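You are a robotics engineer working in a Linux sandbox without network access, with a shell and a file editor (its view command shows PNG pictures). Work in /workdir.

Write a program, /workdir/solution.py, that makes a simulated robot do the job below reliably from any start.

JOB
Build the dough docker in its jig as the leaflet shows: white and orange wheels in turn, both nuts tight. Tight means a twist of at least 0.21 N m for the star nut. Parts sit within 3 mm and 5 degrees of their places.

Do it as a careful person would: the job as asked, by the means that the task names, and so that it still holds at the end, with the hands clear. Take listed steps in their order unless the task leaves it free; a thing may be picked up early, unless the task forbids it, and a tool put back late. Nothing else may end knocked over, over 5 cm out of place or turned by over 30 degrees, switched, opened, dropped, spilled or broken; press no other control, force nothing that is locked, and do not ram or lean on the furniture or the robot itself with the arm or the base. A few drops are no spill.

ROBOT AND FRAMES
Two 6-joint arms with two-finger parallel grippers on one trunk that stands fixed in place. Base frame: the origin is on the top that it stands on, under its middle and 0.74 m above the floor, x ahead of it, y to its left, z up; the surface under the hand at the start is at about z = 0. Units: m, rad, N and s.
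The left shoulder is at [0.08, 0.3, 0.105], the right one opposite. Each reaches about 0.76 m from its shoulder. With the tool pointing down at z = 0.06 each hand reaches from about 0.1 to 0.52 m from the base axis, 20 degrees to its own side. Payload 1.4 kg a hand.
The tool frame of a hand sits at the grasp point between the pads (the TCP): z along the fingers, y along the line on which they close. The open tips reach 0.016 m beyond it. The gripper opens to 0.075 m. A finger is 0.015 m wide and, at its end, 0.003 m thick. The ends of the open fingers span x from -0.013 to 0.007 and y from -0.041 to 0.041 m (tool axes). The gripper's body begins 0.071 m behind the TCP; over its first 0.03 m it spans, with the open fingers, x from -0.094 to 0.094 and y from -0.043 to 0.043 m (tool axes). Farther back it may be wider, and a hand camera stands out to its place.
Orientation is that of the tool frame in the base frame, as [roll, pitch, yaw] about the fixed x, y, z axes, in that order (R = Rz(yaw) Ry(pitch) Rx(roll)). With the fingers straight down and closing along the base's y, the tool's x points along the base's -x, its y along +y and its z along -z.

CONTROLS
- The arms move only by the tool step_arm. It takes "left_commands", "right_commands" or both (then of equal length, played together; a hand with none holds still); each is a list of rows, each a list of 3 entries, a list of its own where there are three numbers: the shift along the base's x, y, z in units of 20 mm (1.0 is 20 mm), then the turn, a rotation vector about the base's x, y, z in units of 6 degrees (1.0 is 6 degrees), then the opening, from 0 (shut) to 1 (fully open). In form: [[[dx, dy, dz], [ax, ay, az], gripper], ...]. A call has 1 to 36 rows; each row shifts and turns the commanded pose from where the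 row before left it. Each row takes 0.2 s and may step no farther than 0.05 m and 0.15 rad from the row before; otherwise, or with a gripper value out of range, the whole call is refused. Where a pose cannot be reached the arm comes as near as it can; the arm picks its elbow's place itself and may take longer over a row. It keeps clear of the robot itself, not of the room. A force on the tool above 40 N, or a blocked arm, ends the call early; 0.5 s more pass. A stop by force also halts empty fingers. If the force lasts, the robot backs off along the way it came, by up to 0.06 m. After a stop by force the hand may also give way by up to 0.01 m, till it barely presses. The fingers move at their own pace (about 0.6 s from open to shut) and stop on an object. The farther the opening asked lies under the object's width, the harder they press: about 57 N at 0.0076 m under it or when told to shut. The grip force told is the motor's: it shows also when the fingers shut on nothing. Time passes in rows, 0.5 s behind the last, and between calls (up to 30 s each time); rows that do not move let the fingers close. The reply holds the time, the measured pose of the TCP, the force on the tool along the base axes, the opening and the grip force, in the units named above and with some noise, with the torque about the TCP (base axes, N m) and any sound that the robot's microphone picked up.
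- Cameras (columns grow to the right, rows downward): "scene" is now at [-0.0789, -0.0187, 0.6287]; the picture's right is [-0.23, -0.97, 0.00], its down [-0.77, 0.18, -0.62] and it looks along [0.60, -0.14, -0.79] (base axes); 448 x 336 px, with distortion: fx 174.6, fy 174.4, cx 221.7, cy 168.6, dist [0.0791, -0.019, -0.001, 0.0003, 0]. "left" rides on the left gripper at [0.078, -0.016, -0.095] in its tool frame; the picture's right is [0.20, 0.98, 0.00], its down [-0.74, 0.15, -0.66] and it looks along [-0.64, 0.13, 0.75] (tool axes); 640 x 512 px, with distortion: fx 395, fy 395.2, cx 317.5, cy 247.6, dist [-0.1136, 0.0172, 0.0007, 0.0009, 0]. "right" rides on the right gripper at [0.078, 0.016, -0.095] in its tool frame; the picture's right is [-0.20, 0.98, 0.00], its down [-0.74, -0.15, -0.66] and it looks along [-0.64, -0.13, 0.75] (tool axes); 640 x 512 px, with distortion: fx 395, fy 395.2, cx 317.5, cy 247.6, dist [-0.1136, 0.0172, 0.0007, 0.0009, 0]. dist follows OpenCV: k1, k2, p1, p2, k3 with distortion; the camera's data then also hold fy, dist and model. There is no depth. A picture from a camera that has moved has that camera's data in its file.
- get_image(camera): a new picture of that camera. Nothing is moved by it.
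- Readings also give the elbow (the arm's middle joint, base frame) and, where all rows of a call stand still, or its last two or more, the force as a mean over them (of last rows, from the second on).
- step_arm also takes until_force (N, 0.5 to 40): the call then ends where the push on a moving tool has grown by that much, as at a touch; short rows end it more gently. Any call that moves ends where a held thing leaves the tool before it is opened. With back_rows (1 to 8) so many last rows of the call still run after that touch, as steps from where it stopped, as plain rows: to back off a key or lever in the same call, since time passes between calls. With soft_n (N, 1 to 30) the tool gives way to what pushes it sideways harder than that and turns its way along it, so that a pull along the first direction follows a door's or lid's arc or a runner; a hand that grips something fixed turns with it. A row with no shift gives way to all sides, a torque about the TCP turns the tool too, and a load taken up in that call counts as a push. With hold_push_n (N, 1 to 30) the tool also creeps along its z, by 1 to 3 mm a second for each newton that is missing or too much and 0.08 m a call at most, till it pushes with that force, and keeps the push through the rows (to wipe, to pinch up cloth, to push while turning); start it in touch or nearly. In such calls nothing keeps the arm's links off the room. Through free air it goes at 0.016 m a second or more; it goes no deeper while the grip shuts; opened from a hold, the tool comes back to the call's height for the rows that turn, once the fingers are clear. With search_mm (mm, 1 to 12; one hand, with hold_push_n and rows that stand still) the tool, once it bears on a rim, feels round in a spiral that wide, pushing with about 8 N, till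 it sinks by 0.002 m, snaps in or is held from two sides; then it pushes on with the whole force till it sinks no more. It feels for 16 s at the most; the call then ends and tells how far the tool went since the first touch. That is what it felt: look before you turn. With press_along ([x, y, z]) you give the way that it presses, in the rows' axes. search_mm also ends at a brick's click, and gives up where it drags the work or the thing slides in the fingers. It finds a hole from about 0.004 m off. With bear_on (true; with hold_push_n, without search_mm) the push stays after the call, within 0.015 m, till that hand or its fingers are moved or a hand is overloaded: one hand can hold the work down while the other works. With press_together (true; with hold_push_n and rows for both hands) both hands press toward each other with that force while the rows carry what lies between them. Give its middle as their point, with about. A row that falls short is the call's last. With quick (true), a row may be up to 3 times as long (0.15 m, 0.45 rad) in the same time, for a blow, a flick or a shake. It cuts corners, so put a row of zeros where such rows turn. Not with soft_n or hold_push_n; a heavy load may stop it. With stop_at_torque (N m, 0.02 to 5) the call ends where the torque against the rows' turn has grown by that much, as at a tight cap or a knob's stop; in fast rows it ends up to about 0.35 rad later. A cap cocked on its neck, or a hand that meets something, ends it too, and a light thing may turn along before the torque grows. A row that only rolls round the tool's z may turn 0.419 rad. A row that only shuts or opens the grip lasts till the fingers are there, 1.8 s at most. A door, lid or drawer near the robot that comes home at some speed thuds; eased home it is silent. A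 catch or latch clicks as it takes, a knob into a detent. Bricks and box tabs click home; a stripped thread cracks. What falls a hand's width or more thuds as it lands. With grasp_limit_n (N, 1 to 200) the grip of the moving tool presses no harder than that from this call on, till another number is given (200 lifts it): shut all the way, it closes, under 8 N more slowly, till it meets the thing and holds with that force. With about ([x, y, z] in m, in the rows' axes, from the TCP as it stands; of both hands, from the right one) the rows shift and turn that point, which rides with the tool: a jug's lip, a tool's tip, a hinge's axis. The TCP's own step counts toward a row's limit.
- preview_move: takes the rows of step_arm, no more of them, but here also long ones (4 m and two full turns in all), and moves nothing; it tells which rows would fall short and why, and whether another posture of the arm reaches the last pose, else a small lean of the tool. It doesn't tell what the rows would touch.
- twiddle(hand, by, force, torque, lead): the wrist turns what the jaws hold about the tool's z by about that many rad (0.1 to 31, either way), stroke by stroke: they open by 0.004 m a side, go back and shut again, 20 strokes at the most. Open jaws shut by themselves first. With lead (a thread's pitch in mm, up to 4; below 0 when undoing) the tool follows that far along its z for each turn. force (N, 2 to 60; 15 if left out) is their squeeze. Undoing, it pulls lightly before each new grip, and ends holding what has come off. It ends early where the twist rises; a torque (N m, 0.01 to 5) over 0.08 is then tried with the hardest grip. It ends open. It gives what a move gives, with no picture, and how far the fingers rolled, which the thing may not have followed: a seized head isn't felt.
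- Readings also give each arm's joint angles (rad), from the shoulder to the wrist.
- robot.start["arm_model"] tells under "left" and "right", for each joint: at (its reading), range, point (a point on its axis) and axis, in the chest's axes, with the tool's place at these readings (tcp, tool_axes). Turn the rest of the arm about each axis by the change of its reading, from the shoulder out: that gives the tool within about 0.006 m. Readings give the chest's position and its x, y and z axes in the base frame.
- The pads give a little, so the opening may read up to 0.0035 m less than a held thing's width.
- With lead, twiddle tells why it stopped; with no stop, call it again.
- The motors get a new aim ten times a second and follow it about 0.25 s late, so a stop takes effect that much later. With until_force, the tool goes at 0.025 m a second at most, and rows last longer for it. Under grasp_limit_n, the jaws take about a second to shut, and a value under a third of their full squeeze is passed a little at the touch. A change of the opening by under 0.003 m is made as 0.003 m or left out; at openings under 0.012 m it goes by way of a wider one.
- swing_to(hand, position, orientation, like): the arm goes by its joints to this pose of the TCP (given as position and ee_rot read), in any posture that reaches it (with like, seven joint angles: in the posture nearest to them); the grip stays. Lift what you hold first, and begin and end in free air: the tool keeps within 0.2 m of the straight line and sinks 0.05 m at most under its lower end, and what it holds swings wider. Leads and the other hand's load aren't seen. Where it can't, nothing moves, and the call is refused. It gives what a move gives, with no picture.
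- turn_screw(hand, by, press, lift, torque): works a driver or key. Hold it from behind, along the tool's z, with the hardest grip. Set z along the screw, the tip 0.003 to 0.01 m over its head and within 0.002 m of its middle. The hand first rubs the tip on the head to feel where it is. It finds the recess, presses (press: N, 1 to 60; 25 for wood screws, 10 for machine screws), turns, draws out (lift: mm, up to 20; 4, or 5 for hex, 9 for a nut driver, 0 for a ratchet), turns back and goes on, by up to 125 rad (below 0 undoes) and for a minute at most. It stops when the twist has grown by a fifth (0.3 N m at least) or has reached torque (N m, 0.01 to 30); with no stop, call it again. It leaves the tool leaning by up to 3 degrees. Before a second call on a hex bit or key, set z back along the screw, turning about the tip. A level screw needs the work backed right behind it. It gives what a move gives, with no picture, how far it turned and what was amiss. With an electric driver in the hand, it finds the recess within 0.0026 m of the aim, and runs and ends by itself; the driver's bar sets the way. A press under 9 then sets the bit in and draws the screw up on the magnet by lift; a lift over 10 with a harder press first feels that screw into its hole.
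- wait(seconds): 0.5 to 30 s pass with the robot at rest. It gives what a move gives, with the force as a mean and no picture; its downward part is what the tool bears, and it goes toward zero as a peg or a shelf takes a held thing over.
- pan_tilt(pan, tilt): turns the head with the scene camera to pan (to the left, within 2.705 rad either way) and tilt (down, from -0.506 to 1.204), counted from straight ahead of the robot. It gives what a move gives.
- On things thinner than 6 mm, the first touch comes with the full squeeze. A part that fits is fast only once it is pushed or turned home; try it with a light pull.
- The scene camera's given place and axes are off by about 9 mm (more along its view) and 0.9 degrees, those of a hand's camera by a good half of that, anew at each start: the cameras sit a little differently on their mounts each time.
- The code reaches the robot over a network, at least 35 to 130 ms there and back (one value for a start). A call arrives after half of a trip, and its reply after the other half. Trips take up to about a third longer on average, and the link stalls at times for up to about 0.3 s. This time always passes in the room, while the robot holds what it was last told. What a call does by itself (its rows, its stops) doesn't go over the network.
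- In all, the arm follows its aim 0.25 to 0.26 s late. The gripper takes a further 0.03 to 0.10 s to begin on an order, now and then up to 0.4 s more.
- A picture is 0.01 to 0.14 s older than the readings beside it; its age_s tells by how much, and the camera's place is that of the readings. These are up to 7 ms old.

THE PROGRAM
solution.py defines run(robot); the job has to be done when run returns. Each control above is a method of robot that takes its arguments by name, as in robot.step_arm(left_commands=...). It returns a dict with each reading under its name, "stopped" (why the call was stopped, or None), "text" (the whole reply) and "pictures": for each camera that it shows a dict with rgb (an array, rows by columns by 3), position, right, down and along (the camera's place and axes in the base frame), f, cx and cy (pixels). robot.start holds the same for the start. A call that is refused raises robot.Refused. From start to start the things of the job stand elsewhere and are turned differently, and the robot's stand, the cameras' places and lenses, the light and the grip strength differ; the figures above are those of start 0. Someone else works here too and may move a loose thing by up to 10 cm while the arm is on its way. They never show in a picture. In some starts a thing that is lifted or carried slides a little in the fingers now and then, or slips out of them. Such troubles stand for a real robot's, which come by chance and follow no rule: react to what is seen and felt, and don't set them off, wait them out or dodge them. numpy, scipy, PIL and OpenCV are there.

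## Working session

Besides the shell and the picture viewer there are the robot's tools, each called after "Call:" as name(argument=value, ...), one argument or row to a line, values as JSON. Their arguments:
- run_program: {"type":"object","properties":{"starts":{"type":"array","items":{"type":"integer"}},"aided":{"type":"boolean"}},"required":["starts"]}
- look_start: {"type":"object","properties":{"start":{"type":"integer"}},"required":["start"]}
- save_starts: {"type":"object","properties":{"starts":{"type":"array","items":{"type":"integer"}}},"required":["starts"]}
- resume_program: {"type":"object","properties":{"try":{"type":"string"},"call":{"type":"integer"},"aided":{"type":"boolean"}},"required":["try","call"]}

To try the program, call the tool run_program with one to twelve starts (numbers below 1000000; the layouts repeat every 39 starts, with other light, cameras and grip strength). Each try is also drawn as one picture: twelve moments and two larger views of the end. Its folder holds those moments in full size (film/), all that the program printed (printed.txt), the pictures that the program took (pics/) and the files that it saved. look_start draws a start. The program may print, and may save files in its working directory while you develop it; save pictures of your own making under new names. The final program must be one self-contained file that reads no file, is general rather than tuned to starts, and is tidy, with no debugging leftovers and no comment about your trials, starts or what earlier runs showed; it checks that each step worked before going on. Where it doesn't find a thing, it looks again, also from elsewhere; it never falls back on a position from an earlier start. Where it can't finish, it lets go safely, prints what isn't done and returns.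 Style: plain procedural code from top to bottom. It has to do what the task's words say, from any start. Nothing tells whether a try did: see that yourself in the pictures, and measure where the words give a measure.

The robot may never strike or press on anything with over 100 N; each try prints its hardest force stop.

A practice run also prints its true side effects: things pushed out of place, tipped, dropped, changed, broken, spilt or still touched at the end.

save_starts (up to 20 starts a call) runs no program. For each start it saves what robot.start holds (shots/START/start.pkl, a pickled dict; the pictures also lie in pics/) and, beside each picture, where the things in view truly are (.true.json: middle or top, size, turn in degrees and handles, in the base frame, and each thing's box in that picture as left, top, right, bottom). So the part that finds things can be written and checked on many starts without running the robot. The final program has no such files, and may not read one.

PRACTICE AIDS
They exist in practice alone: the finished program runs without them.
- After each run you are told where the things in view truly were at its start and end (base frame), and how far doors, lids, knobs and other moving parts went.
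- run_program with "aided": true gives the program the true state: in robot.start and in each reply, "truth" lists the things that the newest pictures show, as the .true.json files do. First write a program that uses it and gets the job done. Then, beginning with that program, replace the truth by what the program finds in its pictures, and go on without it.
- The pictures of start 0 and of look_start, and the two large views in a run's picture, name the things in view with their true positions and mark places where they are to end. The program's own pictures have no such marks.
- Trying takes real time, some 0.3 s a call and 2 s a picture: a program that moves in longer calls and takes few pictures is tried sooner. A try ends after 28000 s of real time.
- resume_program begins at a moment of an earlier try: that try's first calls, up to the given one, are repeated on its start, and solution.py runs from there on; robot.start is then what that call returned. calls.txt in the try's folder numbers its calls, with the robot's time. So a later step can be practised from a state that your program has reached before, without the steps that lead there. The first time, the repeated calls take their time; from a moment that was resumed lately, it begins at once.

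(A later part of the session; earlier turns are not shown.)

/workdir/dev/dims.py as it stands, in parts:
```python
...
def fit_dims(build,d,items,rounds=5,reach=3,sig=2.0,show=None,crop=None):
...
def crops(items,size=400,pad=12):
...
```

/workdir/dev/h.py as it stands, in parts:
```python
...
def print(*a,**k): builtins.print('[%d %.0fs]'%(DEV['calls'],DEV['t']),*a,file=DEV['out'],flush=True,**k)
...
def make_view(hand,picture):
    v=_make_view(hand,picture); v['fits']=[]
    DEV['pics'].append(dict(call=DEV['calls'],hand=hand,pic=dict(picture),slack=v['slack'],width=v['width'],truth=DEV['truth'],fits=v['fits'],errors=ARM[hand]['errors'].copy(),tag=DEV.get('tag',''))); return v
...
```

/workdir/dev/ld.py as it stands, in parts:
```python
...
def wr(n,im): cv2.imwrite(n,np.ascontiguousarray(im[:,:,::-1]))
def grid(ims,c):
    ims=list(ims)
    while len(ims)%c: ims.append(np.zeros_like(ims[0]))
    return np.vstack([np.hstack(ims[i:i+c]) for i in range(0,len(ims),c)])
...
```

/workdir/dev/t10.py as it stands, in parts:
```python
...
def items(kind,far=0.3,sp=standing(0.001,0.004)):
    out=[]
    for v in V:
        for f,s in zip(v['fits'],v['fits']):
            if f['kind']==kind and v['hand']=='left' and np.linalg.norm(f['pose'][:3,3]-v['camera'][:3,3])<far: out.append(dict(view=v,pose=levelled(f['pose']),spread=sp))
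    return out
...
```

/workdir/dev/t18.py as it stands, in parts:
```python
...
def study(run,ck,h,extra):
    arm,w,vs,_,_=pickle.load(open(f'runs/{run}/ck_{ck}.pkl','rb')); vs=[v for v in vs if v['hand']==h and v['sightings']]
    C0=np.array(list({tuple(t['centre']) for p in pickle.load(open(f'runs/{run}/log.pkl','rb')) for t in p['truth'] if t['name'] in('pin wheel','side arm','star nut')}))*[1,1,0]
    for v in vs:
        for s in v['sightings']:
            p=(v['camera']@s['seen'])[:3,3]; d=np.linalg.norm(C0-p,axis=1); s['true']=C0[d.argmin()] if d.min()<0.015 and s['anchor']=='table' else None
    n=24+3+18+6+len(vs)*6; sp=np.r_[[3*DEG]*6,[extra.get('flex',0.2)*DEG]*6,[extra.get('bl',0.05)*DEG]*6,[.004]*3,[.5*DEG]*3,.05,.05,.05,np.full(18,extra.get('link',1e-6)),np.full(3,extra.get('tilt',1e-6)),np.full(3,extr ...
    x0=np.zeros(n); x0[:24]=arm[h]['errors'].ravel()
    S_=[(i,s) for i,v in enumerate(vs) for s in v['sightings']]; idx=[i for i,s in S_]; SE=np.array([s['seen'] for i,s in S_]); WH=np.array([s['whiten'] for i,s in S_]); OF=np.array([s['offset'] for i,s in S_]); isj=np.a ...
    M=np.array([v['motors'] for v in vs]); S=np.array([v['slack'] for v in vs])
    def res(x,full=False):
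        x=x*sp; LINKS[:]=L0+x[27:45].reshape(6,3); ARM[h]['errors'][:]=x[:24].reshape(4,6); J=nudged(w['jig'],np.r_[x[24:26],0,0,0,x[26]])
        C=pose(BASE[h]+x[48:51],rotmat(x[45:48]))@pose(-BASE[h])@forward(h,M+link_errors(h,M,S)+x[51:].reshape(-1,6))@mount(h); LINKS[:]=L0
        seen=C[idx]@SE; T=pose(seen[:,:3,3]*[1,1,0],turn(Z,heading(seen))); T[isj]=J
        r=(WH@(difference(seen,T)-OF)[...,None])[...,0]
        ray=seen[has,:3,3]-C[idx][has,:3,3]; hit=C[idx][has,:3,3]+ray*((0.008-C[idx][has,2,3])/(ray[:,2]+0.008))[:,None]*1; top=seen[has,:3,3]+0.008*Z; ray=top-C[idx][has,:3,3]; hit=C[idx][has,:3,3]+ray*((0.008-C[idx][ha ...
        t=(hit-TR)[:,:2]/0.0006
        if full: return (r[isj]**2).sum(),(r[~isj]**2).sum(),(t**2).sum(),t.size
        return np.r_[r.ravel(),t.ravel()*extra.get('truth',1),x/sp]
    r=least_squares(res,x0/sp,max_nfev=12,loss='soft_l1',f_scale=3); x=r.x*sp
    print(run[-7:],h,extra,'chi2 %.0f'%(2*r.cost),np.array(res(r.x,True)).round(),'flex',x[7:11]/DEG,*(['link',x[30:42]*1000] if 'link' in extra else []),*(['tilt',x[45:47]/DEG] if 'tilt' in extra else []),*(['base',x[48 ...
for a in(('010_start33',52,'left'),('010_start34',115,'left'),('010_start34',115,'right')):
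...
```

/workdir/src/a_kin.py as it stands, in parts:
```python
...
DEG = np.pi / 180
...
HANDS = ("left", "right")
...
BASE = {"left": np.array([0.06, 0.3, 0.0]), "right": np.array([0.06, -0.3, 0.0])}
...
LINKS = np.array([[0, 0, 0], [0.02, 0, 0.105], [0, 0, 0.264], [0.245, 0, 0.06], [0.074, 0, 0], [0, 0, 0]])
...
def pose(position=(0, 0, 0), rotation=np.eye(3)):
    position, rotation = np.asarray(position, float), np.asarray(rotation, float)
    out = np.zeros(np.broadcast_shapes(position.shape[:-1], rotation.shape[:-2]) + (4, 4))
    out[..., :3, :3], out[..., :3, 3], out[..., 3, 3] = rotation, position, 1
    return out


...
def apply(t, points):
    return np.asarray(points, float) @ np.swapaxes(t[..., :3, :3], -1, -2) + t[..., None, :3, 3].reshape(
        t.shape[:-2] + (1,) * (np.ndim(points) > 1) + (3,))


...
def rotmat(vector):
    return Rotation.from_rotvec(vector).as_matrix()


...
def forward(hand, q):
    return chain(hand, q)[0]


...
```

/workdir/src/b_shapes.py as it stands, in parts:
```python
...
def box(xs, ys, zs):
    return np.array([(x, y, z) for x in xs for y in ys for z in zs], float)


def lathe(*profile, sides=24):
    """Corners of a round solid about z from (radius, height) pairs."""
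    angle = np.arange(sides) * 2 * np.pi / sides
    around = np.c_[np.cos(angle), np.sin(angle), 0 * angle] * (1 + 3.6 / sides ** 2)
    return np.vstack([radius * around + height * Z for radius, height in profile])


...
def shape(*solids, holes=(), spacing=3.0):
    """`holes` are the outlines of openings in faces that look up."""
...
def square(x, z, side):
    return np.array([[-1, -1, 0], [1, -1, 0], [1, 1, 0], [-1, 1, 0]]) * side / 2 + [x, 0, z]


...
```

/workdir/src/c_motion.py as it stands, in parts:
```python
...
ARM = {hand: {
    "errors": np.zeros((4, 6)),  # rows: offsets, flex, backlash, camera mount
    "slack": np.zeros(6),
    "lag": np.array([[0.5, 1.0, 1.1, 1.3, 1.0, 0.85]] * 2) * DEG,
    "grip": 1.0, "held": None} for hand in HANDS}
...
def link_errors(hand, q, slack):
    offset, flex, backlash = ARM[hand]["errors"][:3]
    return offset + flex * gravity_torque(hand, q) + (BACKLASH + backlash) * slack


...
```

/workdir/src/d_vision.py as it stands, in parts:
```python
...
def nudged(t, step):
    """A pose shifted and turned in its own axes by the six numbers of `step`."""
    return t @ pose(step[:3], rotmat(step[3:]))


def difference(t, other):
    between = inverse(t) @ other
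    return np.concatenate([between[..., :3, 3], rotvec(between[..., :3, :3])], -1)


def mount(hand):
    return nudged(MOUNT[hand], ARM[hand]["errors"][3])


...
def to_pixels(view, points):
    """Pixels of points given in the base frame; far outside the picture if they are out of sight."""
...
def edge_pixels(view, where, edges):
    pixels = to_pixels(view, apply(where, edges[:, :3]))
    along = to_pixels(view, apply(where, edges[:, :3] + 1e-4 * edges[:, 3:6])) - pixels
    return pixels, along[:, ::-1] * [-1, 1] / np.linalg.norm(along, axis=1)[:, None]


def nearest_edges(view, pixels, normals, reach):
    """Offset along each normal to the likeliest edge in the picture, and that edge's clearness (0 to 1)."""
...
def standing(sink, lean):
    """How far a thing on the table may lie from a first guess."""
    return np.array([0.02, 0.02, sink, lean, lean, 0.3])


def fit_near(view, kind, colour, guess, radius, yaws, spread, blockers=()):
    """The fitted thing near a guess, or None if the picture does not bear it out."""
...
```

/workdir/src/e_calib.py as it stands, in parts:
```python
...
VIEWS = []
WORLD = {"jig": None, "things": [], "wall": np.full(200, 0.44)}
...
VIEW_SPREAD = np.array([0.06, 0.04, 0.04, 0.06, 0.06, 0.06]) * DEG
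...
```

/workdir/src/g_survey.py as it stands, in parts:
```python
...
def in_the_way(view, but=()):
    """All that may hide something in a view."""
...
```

```bash
cd /workdir && cat >> dev/ld.py <<'E'
def load_run(run,ck,keep=lambda p:True):
    arm,w,vs,_,_=pickle.load(open(f'/workdir/runs/{run}/ck_{ck}.pkl','rb')); WORLD.update(w); VIEWS[:]=vs; V=[]
    for h in HANDS: ARM[h].clear(); ARM[h].update(arm[h])
    for p in pickle.load(open(f'/workdir/runs/{run}/log.pkl','rb')):
        if keep(p):
            a=ARM[p['hand']]; a['slack']=p['slack']; a['width']=p['width']; v=make_view(p['hand'],p['pic']); v['log']=p; V.append(v)
    return V
E
cat > dev/t21.py <<'E'
exec(open('dev/dims.py').read())
def jig(L,W,H,f0,f1,fw,fi,fz,ft,p1,p2,ps,sx,sy,sz): return shape(box((-L/2,L/2),(-W/2,W/2),(0,H)),box((f0,f1),(-fw,fw),(16,fz)),box((f0,f1),(-fw,-fi),(fz-1,ft)),box((f0,f1),(fi,fw),(fz-1,ft)),holes=[square(x,H,ps) for x in(p1,p2)]+[lathe((3.9,sz),sides=10)+[x,y,0] for x in(-sx,sx) for y in(-sy,sy)],spacing=4)
ims=[]
for run,ck in(('010_start33',52),('010_start34',115)):
    V=load_run(run,ck,lambda p:p['width']>0.07 and p['call']<=ck); I=[]
    for v in V:
        b=in_the_way(v,['jig']); f=fit_near(v,'jig','brown',WORLD['jig'],0.006,[0],standing(.01,.05),b)
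        if f: I.append(dict(view=v,pose=f['pose'],spread=standing(.01,.05),block=b)); print(v['log']['call'],v['hand'],difference(WORLD['jig'],f['pose'])*[1e3,1e3,1e3,57,57,57],'%.2f'%f['score'])
    fit_dims(jig,dict(L=197,W=96,H=17.4,f0=73.2,f1=88.8,fw=19.7,fi=12.5,fz=70,ft=89.6,p1=-58.5,p2=-3.5,ps=15.1,sx=85.7,sy=36.2,sz=18.8),I,reach=3,rounds=6,sig=1); ims+=crops(I[1:7:2],640)
    print(np.mean([difference(WORLD['jig'],k['pose']) for k in I],0)*[1e3,1e3,1e3,57,57,57])
wr('dev/m.png',grid(ims,3))
E
python3 dev/t21.py
```

```text
37 left [ 0.16 -0.18 -0.59  0.04 -0.02 -0.07] 0.83
39 left [-0.86  0.16  0.45 -0.02  0.34 -0.05] 0.76
42 left [-0.44  0.74  0.5   0.2   0.7   0.19] 0.80
44 left [-0.38  1.33 -0.21  0.48  0.46  0.03] 0.86
46 left [-0.17  0.93  0.62  0.72  0.39 -0.15] 0.80
49 left [ 0.4  -0.42 -0.14 -0.18 -0.04 -0.12] 0.80
51 left [-0.39 -0.05  0.24 -0.24  0.51  0.01] 0.80
7 score 0.79 {'L': '195.51±0.63', 'W': '94.95±0.31', 'H': '17.62±0.40', 'f0': '72.72±0.26', 'f1': '88.20±0.31', 'fw': '19.68±0.07', 'fi': '12.20±0.09', 'fz': '69.70±0.43', 'ft': '89.52±0.45', 'p1': '-58.05±0.20', 'p2': '-3.42±0.09', 'ps': '14.89±0.08', 'sx': '84.98±0.28', 'sy': '35.75±0.12', 'sz': '19.27±0.40'}
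[-0.75  0.09  2.02  0.18  0.36 -0.03]
37 left [ 0.15 -1.01  0.13 -0.33  0.34  0.07] 0.78
40 left [ 0.28 -0.13  0.33 -0.31  0.02 -0.09] 0.65
43 left [-0.73  0.26  0.82 -0.21  0.57 -0.1 ] 0.74
46 left [-0.07  0.25  0.07 -0.03  0.16 -0.16] 0.69
49 left [-0.29 -0.61  1.36 -0.16  0.34  0.16] 0.75
52 left [-0.16  0.2  -0.55  0.13  0.26  0.  ] 0.77
54 left [ 0.41 -0.09  0.58  0.1   0.07 -0.2 ] 0.75
56 left [ 0.34  0.63 -0.76  0.12  0.1  -0.03] 0.77
58 left [-1.51 -0.39 -0.54 -0.14  0.54 -0.03] 0.74
89 right [ 0.61  0.85 -0.48  0.46  0.56 -0.36] 0.78
92 right [0.4  0.28 0.26 0.17 0.18 0.06] 0.77
95 right [-1.05  0.18  2.18  0.45  0.71  0.14] 0.72
98 right [-0.58  0.08 -0.2   0.15  0.18  0.04] 0.77
101 right [-1.22  0.34  1.75 -0.    0.65 -0.01] 0.84
104 right [ 0.02  0.29 -0.79 -0.06  0.35  0.21] 0.82
107 right [-1.22  0.32  1.94  0.54  0.87  0.01] 0.83
110 right [-0.08  0.15 -0.76  0.02  0.25  0.06] 0.77
112 right [-0.61  0.11 -0.78  0.18  0.19  0.24] 0.82
114 right [-0.95  0.79  0.82  0.21  0.23  0.19] 0.79
19 score 0.76 {'L': '193.93±0.54', 'W': '94.38±0.27', 'H': '16.43±0.22', 'f0': '72.19±0.21', 'f1': '87.27±0.25', 'fw': '19.45±0.06', 'fi': '12.17±0.07', 'fz': '68.26±0.29', 'ft': '88.05±0.32', 'p1': '-57.59±0.17', 'p2': '-3.35±0.05', 'ps': '14.55±0.06', 'sx': '84.34±0.24', 'sy': '35.48±0.10', 'sz': '18.18±0.23'}
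[-0.95  0.31  5.26  0.1   0.32  0.03]
```

View /workdir/dev/m.png

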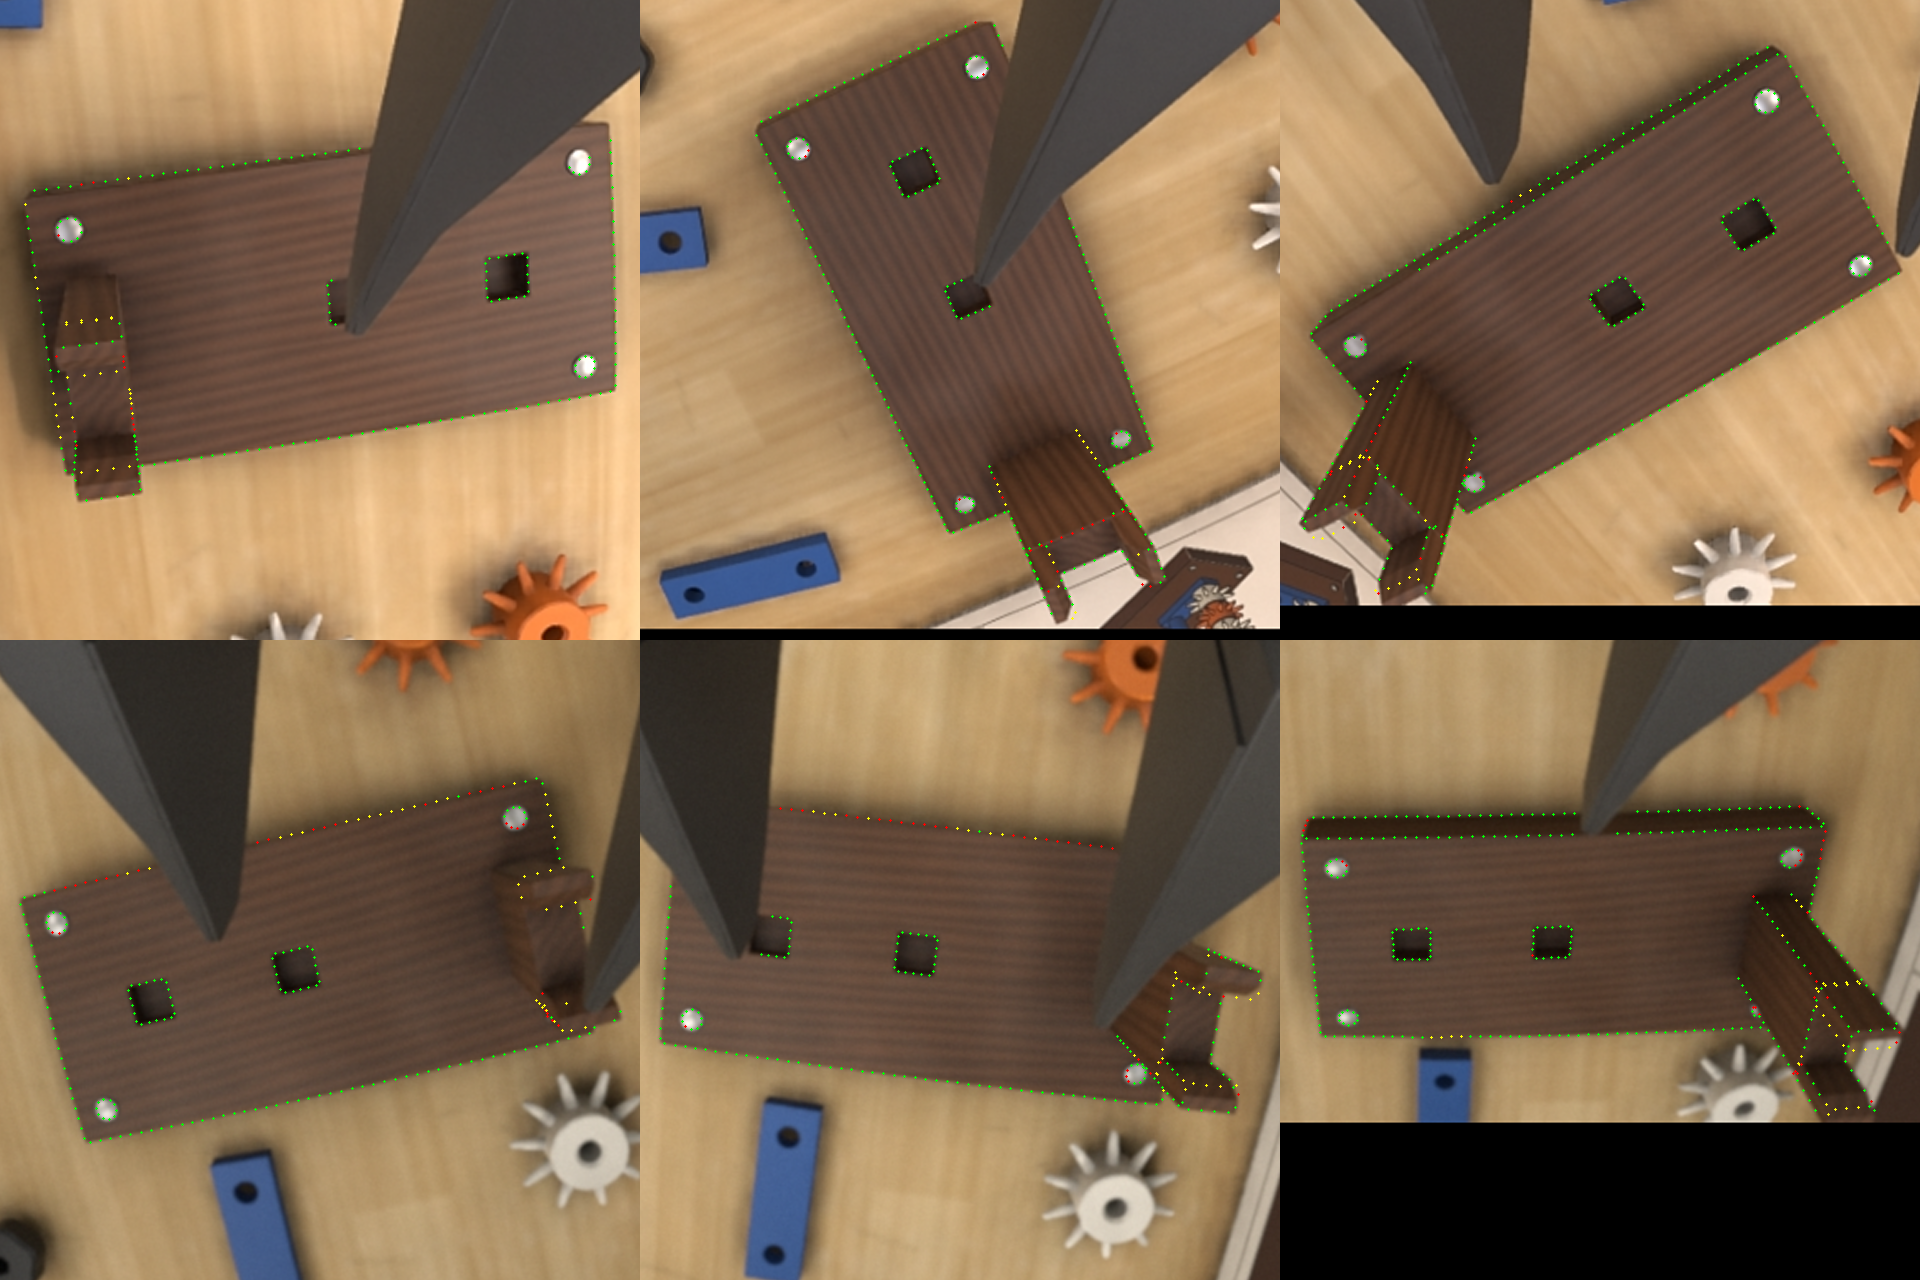

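```bash
cd /workdir && cat > dev/t22.py <<'E'
exec(open('dev/dims.py').read())
from scipy.optimize import least_squares
L0=LINKS.copy()
def prep(run,ck,h):
    V=load_run(run,ck,lambda p:p['call']<=ck and p['hand']==h); O=[]
    for v in V:
        b=in_the_way(v,['jig']); f=fit_near(v,'jig','brown',WORLD['jig'],0.006,[0],standing(.005,.02),b)
        if f:
            px,n,miss,clear,e=f['debug']; px,n=edge_pixels(v,f['pose'],e); miss,clear=nearest_edges(v,px,n,1.0); k=(clear>.5)&(abs(miss)<.8)&(e[:,2]>.001)
            O.append((v,e[k,:3],px[k]+miss[k,None]*n[k],n[k]))
    return O,WORLD['jig'].copy(),ARM[h]['errors'].copy()
def study(name,O,J0,E0,h,extra):
    blocks=dict(off=[3*DEG]*6,flex=[extra.get('flex',0.2)*DEG]*6,bl=[.05*DEG]*6,mount=[.004]*3+[.5*DEG]*3,jig=[.05]*3,wob=np.tile(VIEW_SPREAD*extra.get('wob',.5),len(O)))
    for k,n in dict(link=18,tilt=2,gain=6,lens=4,jt=2,fork=2,z=1,sin=12,skew=12).items():
        if k in extra: blocks[k]=np.full(n,extra[k])
    sp=np.concatenate(list(blocks.values())); ends=np.cumsum([len(b) for b in blocks.values()]); x0=np.zeros(len(sp)); x0[:24]=E0.ravel()
    M=np.array([o[0]['motors'] for o in O]); S=np.array([o[0]['slack'] for o in O])
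    def res(x):
        p=dict(zip(blocks,np.split(x*sp,ends[:-1]))); g=lambda k,n:p.get(k,np.zeros(n))
        LINKS[:]=L0+g('link',18).reshape(6,3); ARM[h]['errors'][:]=(x*sp)[:24].reshape(4,6); J=nudged(J0,np.r_[p['jig'][:2],g('z',1),g('jt',2),p['jig'][2]])
        q=M+link_errors(h,M,S)+p['wob'].reshape(-1,6)+g('gain',6)*M+g('sin',12)[:6]*np.sin(2*M)+g('sin',12)[6:]*np.cos(2*M)
        C=pose(BASE[h],rotmat(np.r_[g('tilt',2),0]))@pose(-BASE[h])@forward(h,q)@mount(h); LINKS[:]=L0; l=g('lens',4); out=[]
        for c,(v,P,U,N) in zip(C,O):
            w=dict(camera=c,lens=v['lens']+400*np.array([[l[0],0,l[1]],[0,l[0],l[2]],[0,0,0]]),dist=v['dist']+np.r_[l[3]*2,0,0,0,0])
            P=P+(P[:,2:]>.03)*np.r_[g('fork',2)[0],0,g('fork',2)[1]]
            out.append(((to_pixels(w,apply(J,P))-U)*N).sum(1)/0.5)
        return np.r_[np.concatenate(out),x]
    r=least_squares(res,x0/sp,max_nfev=6,method='trf',x_scale='jac'); p=dict(zip(blocks,np.split(r.x*sp,ends[:-1])))
    print(name,h,'chi2 %.0f'%(2*r.cost),'flex',p['flex'][1:5]/DEG,{k:p[k]*{'link':1000,'fork':1000,'z':1000,'lens':400,'gain':100}.get(k,57.3) for k in extra if k in p and k not in('wob','flex')} or extra)
for a in(('010_start33',52,'left'),('010_start34',115,'left'),('010_start34',115,'right')):
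    O=prep(*a)
    for e in({},{'wob':5},{'tilt':.01},{'jt':.01},{'gain':.01},{'lens':.005},{'fork':.001},{'z':.002},{'sin':.005},{'link':.002}): study(a[0][-2:],*O,a[2],e)
E
time python3 dev/t22.py
```

```text
33 left chi2 993 flex [-0.06 -0.04 -0.23  0.21] {}
33 left chi2 611 flex [-0.03  0.08 -0.22  0.12] {'wob': 5}
33 left chi2 685 flex [-0.02 -0.11 -0.48 -0.51] {'tilt': array([ 0.03, -1.16])}
33 left chi2 798 flex [-0.03 -0.02 -0.07  0.34] {'jt': array([0.07, 0.81])}
33 left chi2 931 flex [-0.15  0.08 -0.33 -0.64] {'gain': array([-0.25, -1.23,  0.32,  0.17,  0.87,  0.05])}
33 left chi2 973 flex [-0.05 -0.08 -0.18  0.29] {'lens': array([-2.08, -0.65, -1.01, -0.09])}
33 left chi2 984 flex [-0.06 -0.06 -0.21  0.2 ] {'fork': array([ 0.18, -0.11])}
33 left chi2 977 flex [-0.05 -0.06 -0.38 -0.05] {'z': array([-1.91])}
33 left chi2 878 flex [-0.19  0.01 -0.32  0.6 ] {'sin': array([-0.09, -0.38,  0.3 , -0.  ,  0.05, -0.23,  0.01,  0.28,  0.19, -0.17,  0.14,  0.22])}
33 left chi2 886 flex [-0.   -0.1  -0.49 -0.08] {'link': array([ 0.  , -0.  ,  0.98, -2.43,  0.03,  0.98,  0.14,  0.03,  1.4 , -0.14,  0.03,  0.14,  3.24,  0.03, -0.22, -0.24,  0.44, -0.19])}
34 left chi2 1232 flex [-0.04  0.01 -0.47  0.09] {}
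34 left chi2 877 flex [-0.05 -0.   -0.16  0.01] {'wob': 5}
34 left chi2 1045 flex [-0.02 -0.   -0.61 -0.43] {'tilt': array([-0.25, -0.8 ])}
34 left chi2 1145 flex [-0.05  0.03 -0.37  0.08] {'jt': array([-0.04,  0.42])}
34 left chi2 1129 flex [-0.27  0.05 -0.49 -0.2 ] {'gain': array([-0.02, -2.96,  0.36,  0.15,  0.33,  0.19])}
34 left chi2 1170 flex [-0.01 -0.01 -0.42  0.18] {'lens': array([-2.64, -2.26, -1.57, -0.31])}
34 left chi2 1231 flex [-0.04  0.01 -0.47  0.09] {'fork': array([ 0.04, -0.02])}
34 left chi2 1218 flex [-0.03  0.01 -0.57 -0.04] {'z': array([-1.33])}
34 left chi2 1087 flex [-0.1  -0.03 -0.48  0.35] {'sin': array([-0.12, -0.13,  0.05,  0.24, -0.12, -0.09,  0.11,  0.26, -0.24, -0.13, -0.04,  0.26])}
34 left chi2 1110 flex [-0.01  0.02 -0.63  0.05] {'link': array([-0.  , -0.  ,  1.05, -0.96, -0.04,  1.05,  0.12, -0.04,  1.3 ,  1.36, -0.04,  0.5 ,  1.15, -0.04, -1.3 , -0.87, -1.31, -1.35])}
34 right chi2 1453 flex [-0.06  0.37 -0.37 -0.02] {}
34 right chi2 747 flex [-0.09  0.15 -0.14  0.04] {'wob': 5}
34 right chi2 907 flex [-0.05  0.14 -0.5  -0.49] {'tilt': array([ 0.05, -1.18])}
34 right chi2 937 flex [-0.07  0.14 -0.2   0.02] {'jt': array([0.28, 0.95])}
34 right chi2 1281 flex [ 0.24  0.21 -0.37 -0.36] {'gain': array([-0.42,  3.6 ,  0.32,  0.31,  0.66,  0.36])}
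34 right chi2 1302 flex [-0.02  0.38 -0.26  0.17] {'lens': array([-3.53,  0.46, -3.93, -0.52])}
34 right chi2 1410 flex [-0.06  0.37 -0.36  0.02] {'fork': array([ 0.39, -0.35])}
34 right chi2 1446 flex [-0.05  0.37 -0.47 -0.16] {'z': array([-1.4])}
34 right chi2 1254 flex [ 0.28  0.26 -0.32  0.18] {'sin': array([ 0.09,  1.49,  0.09, -0.17, -0.03, -0.42, -0.06, -0.45,  0.  ,  0.06,  0.22, -0.83])}
34 right chi2 1080 flex [-0.01  0.22  0.36 -0.01] {'link': array([ 0.  ,  0.  , -1.93, -4.8 , -0.62, -1.93, -0.06, -0.62,  1.48, -0.13, -0.62, -0.43, -3.01, -0.62,  1.12, -0.59,  2.91,  1.13])}
real	0m32.539s
user	0m48.851s
sys	0m0.576s
```

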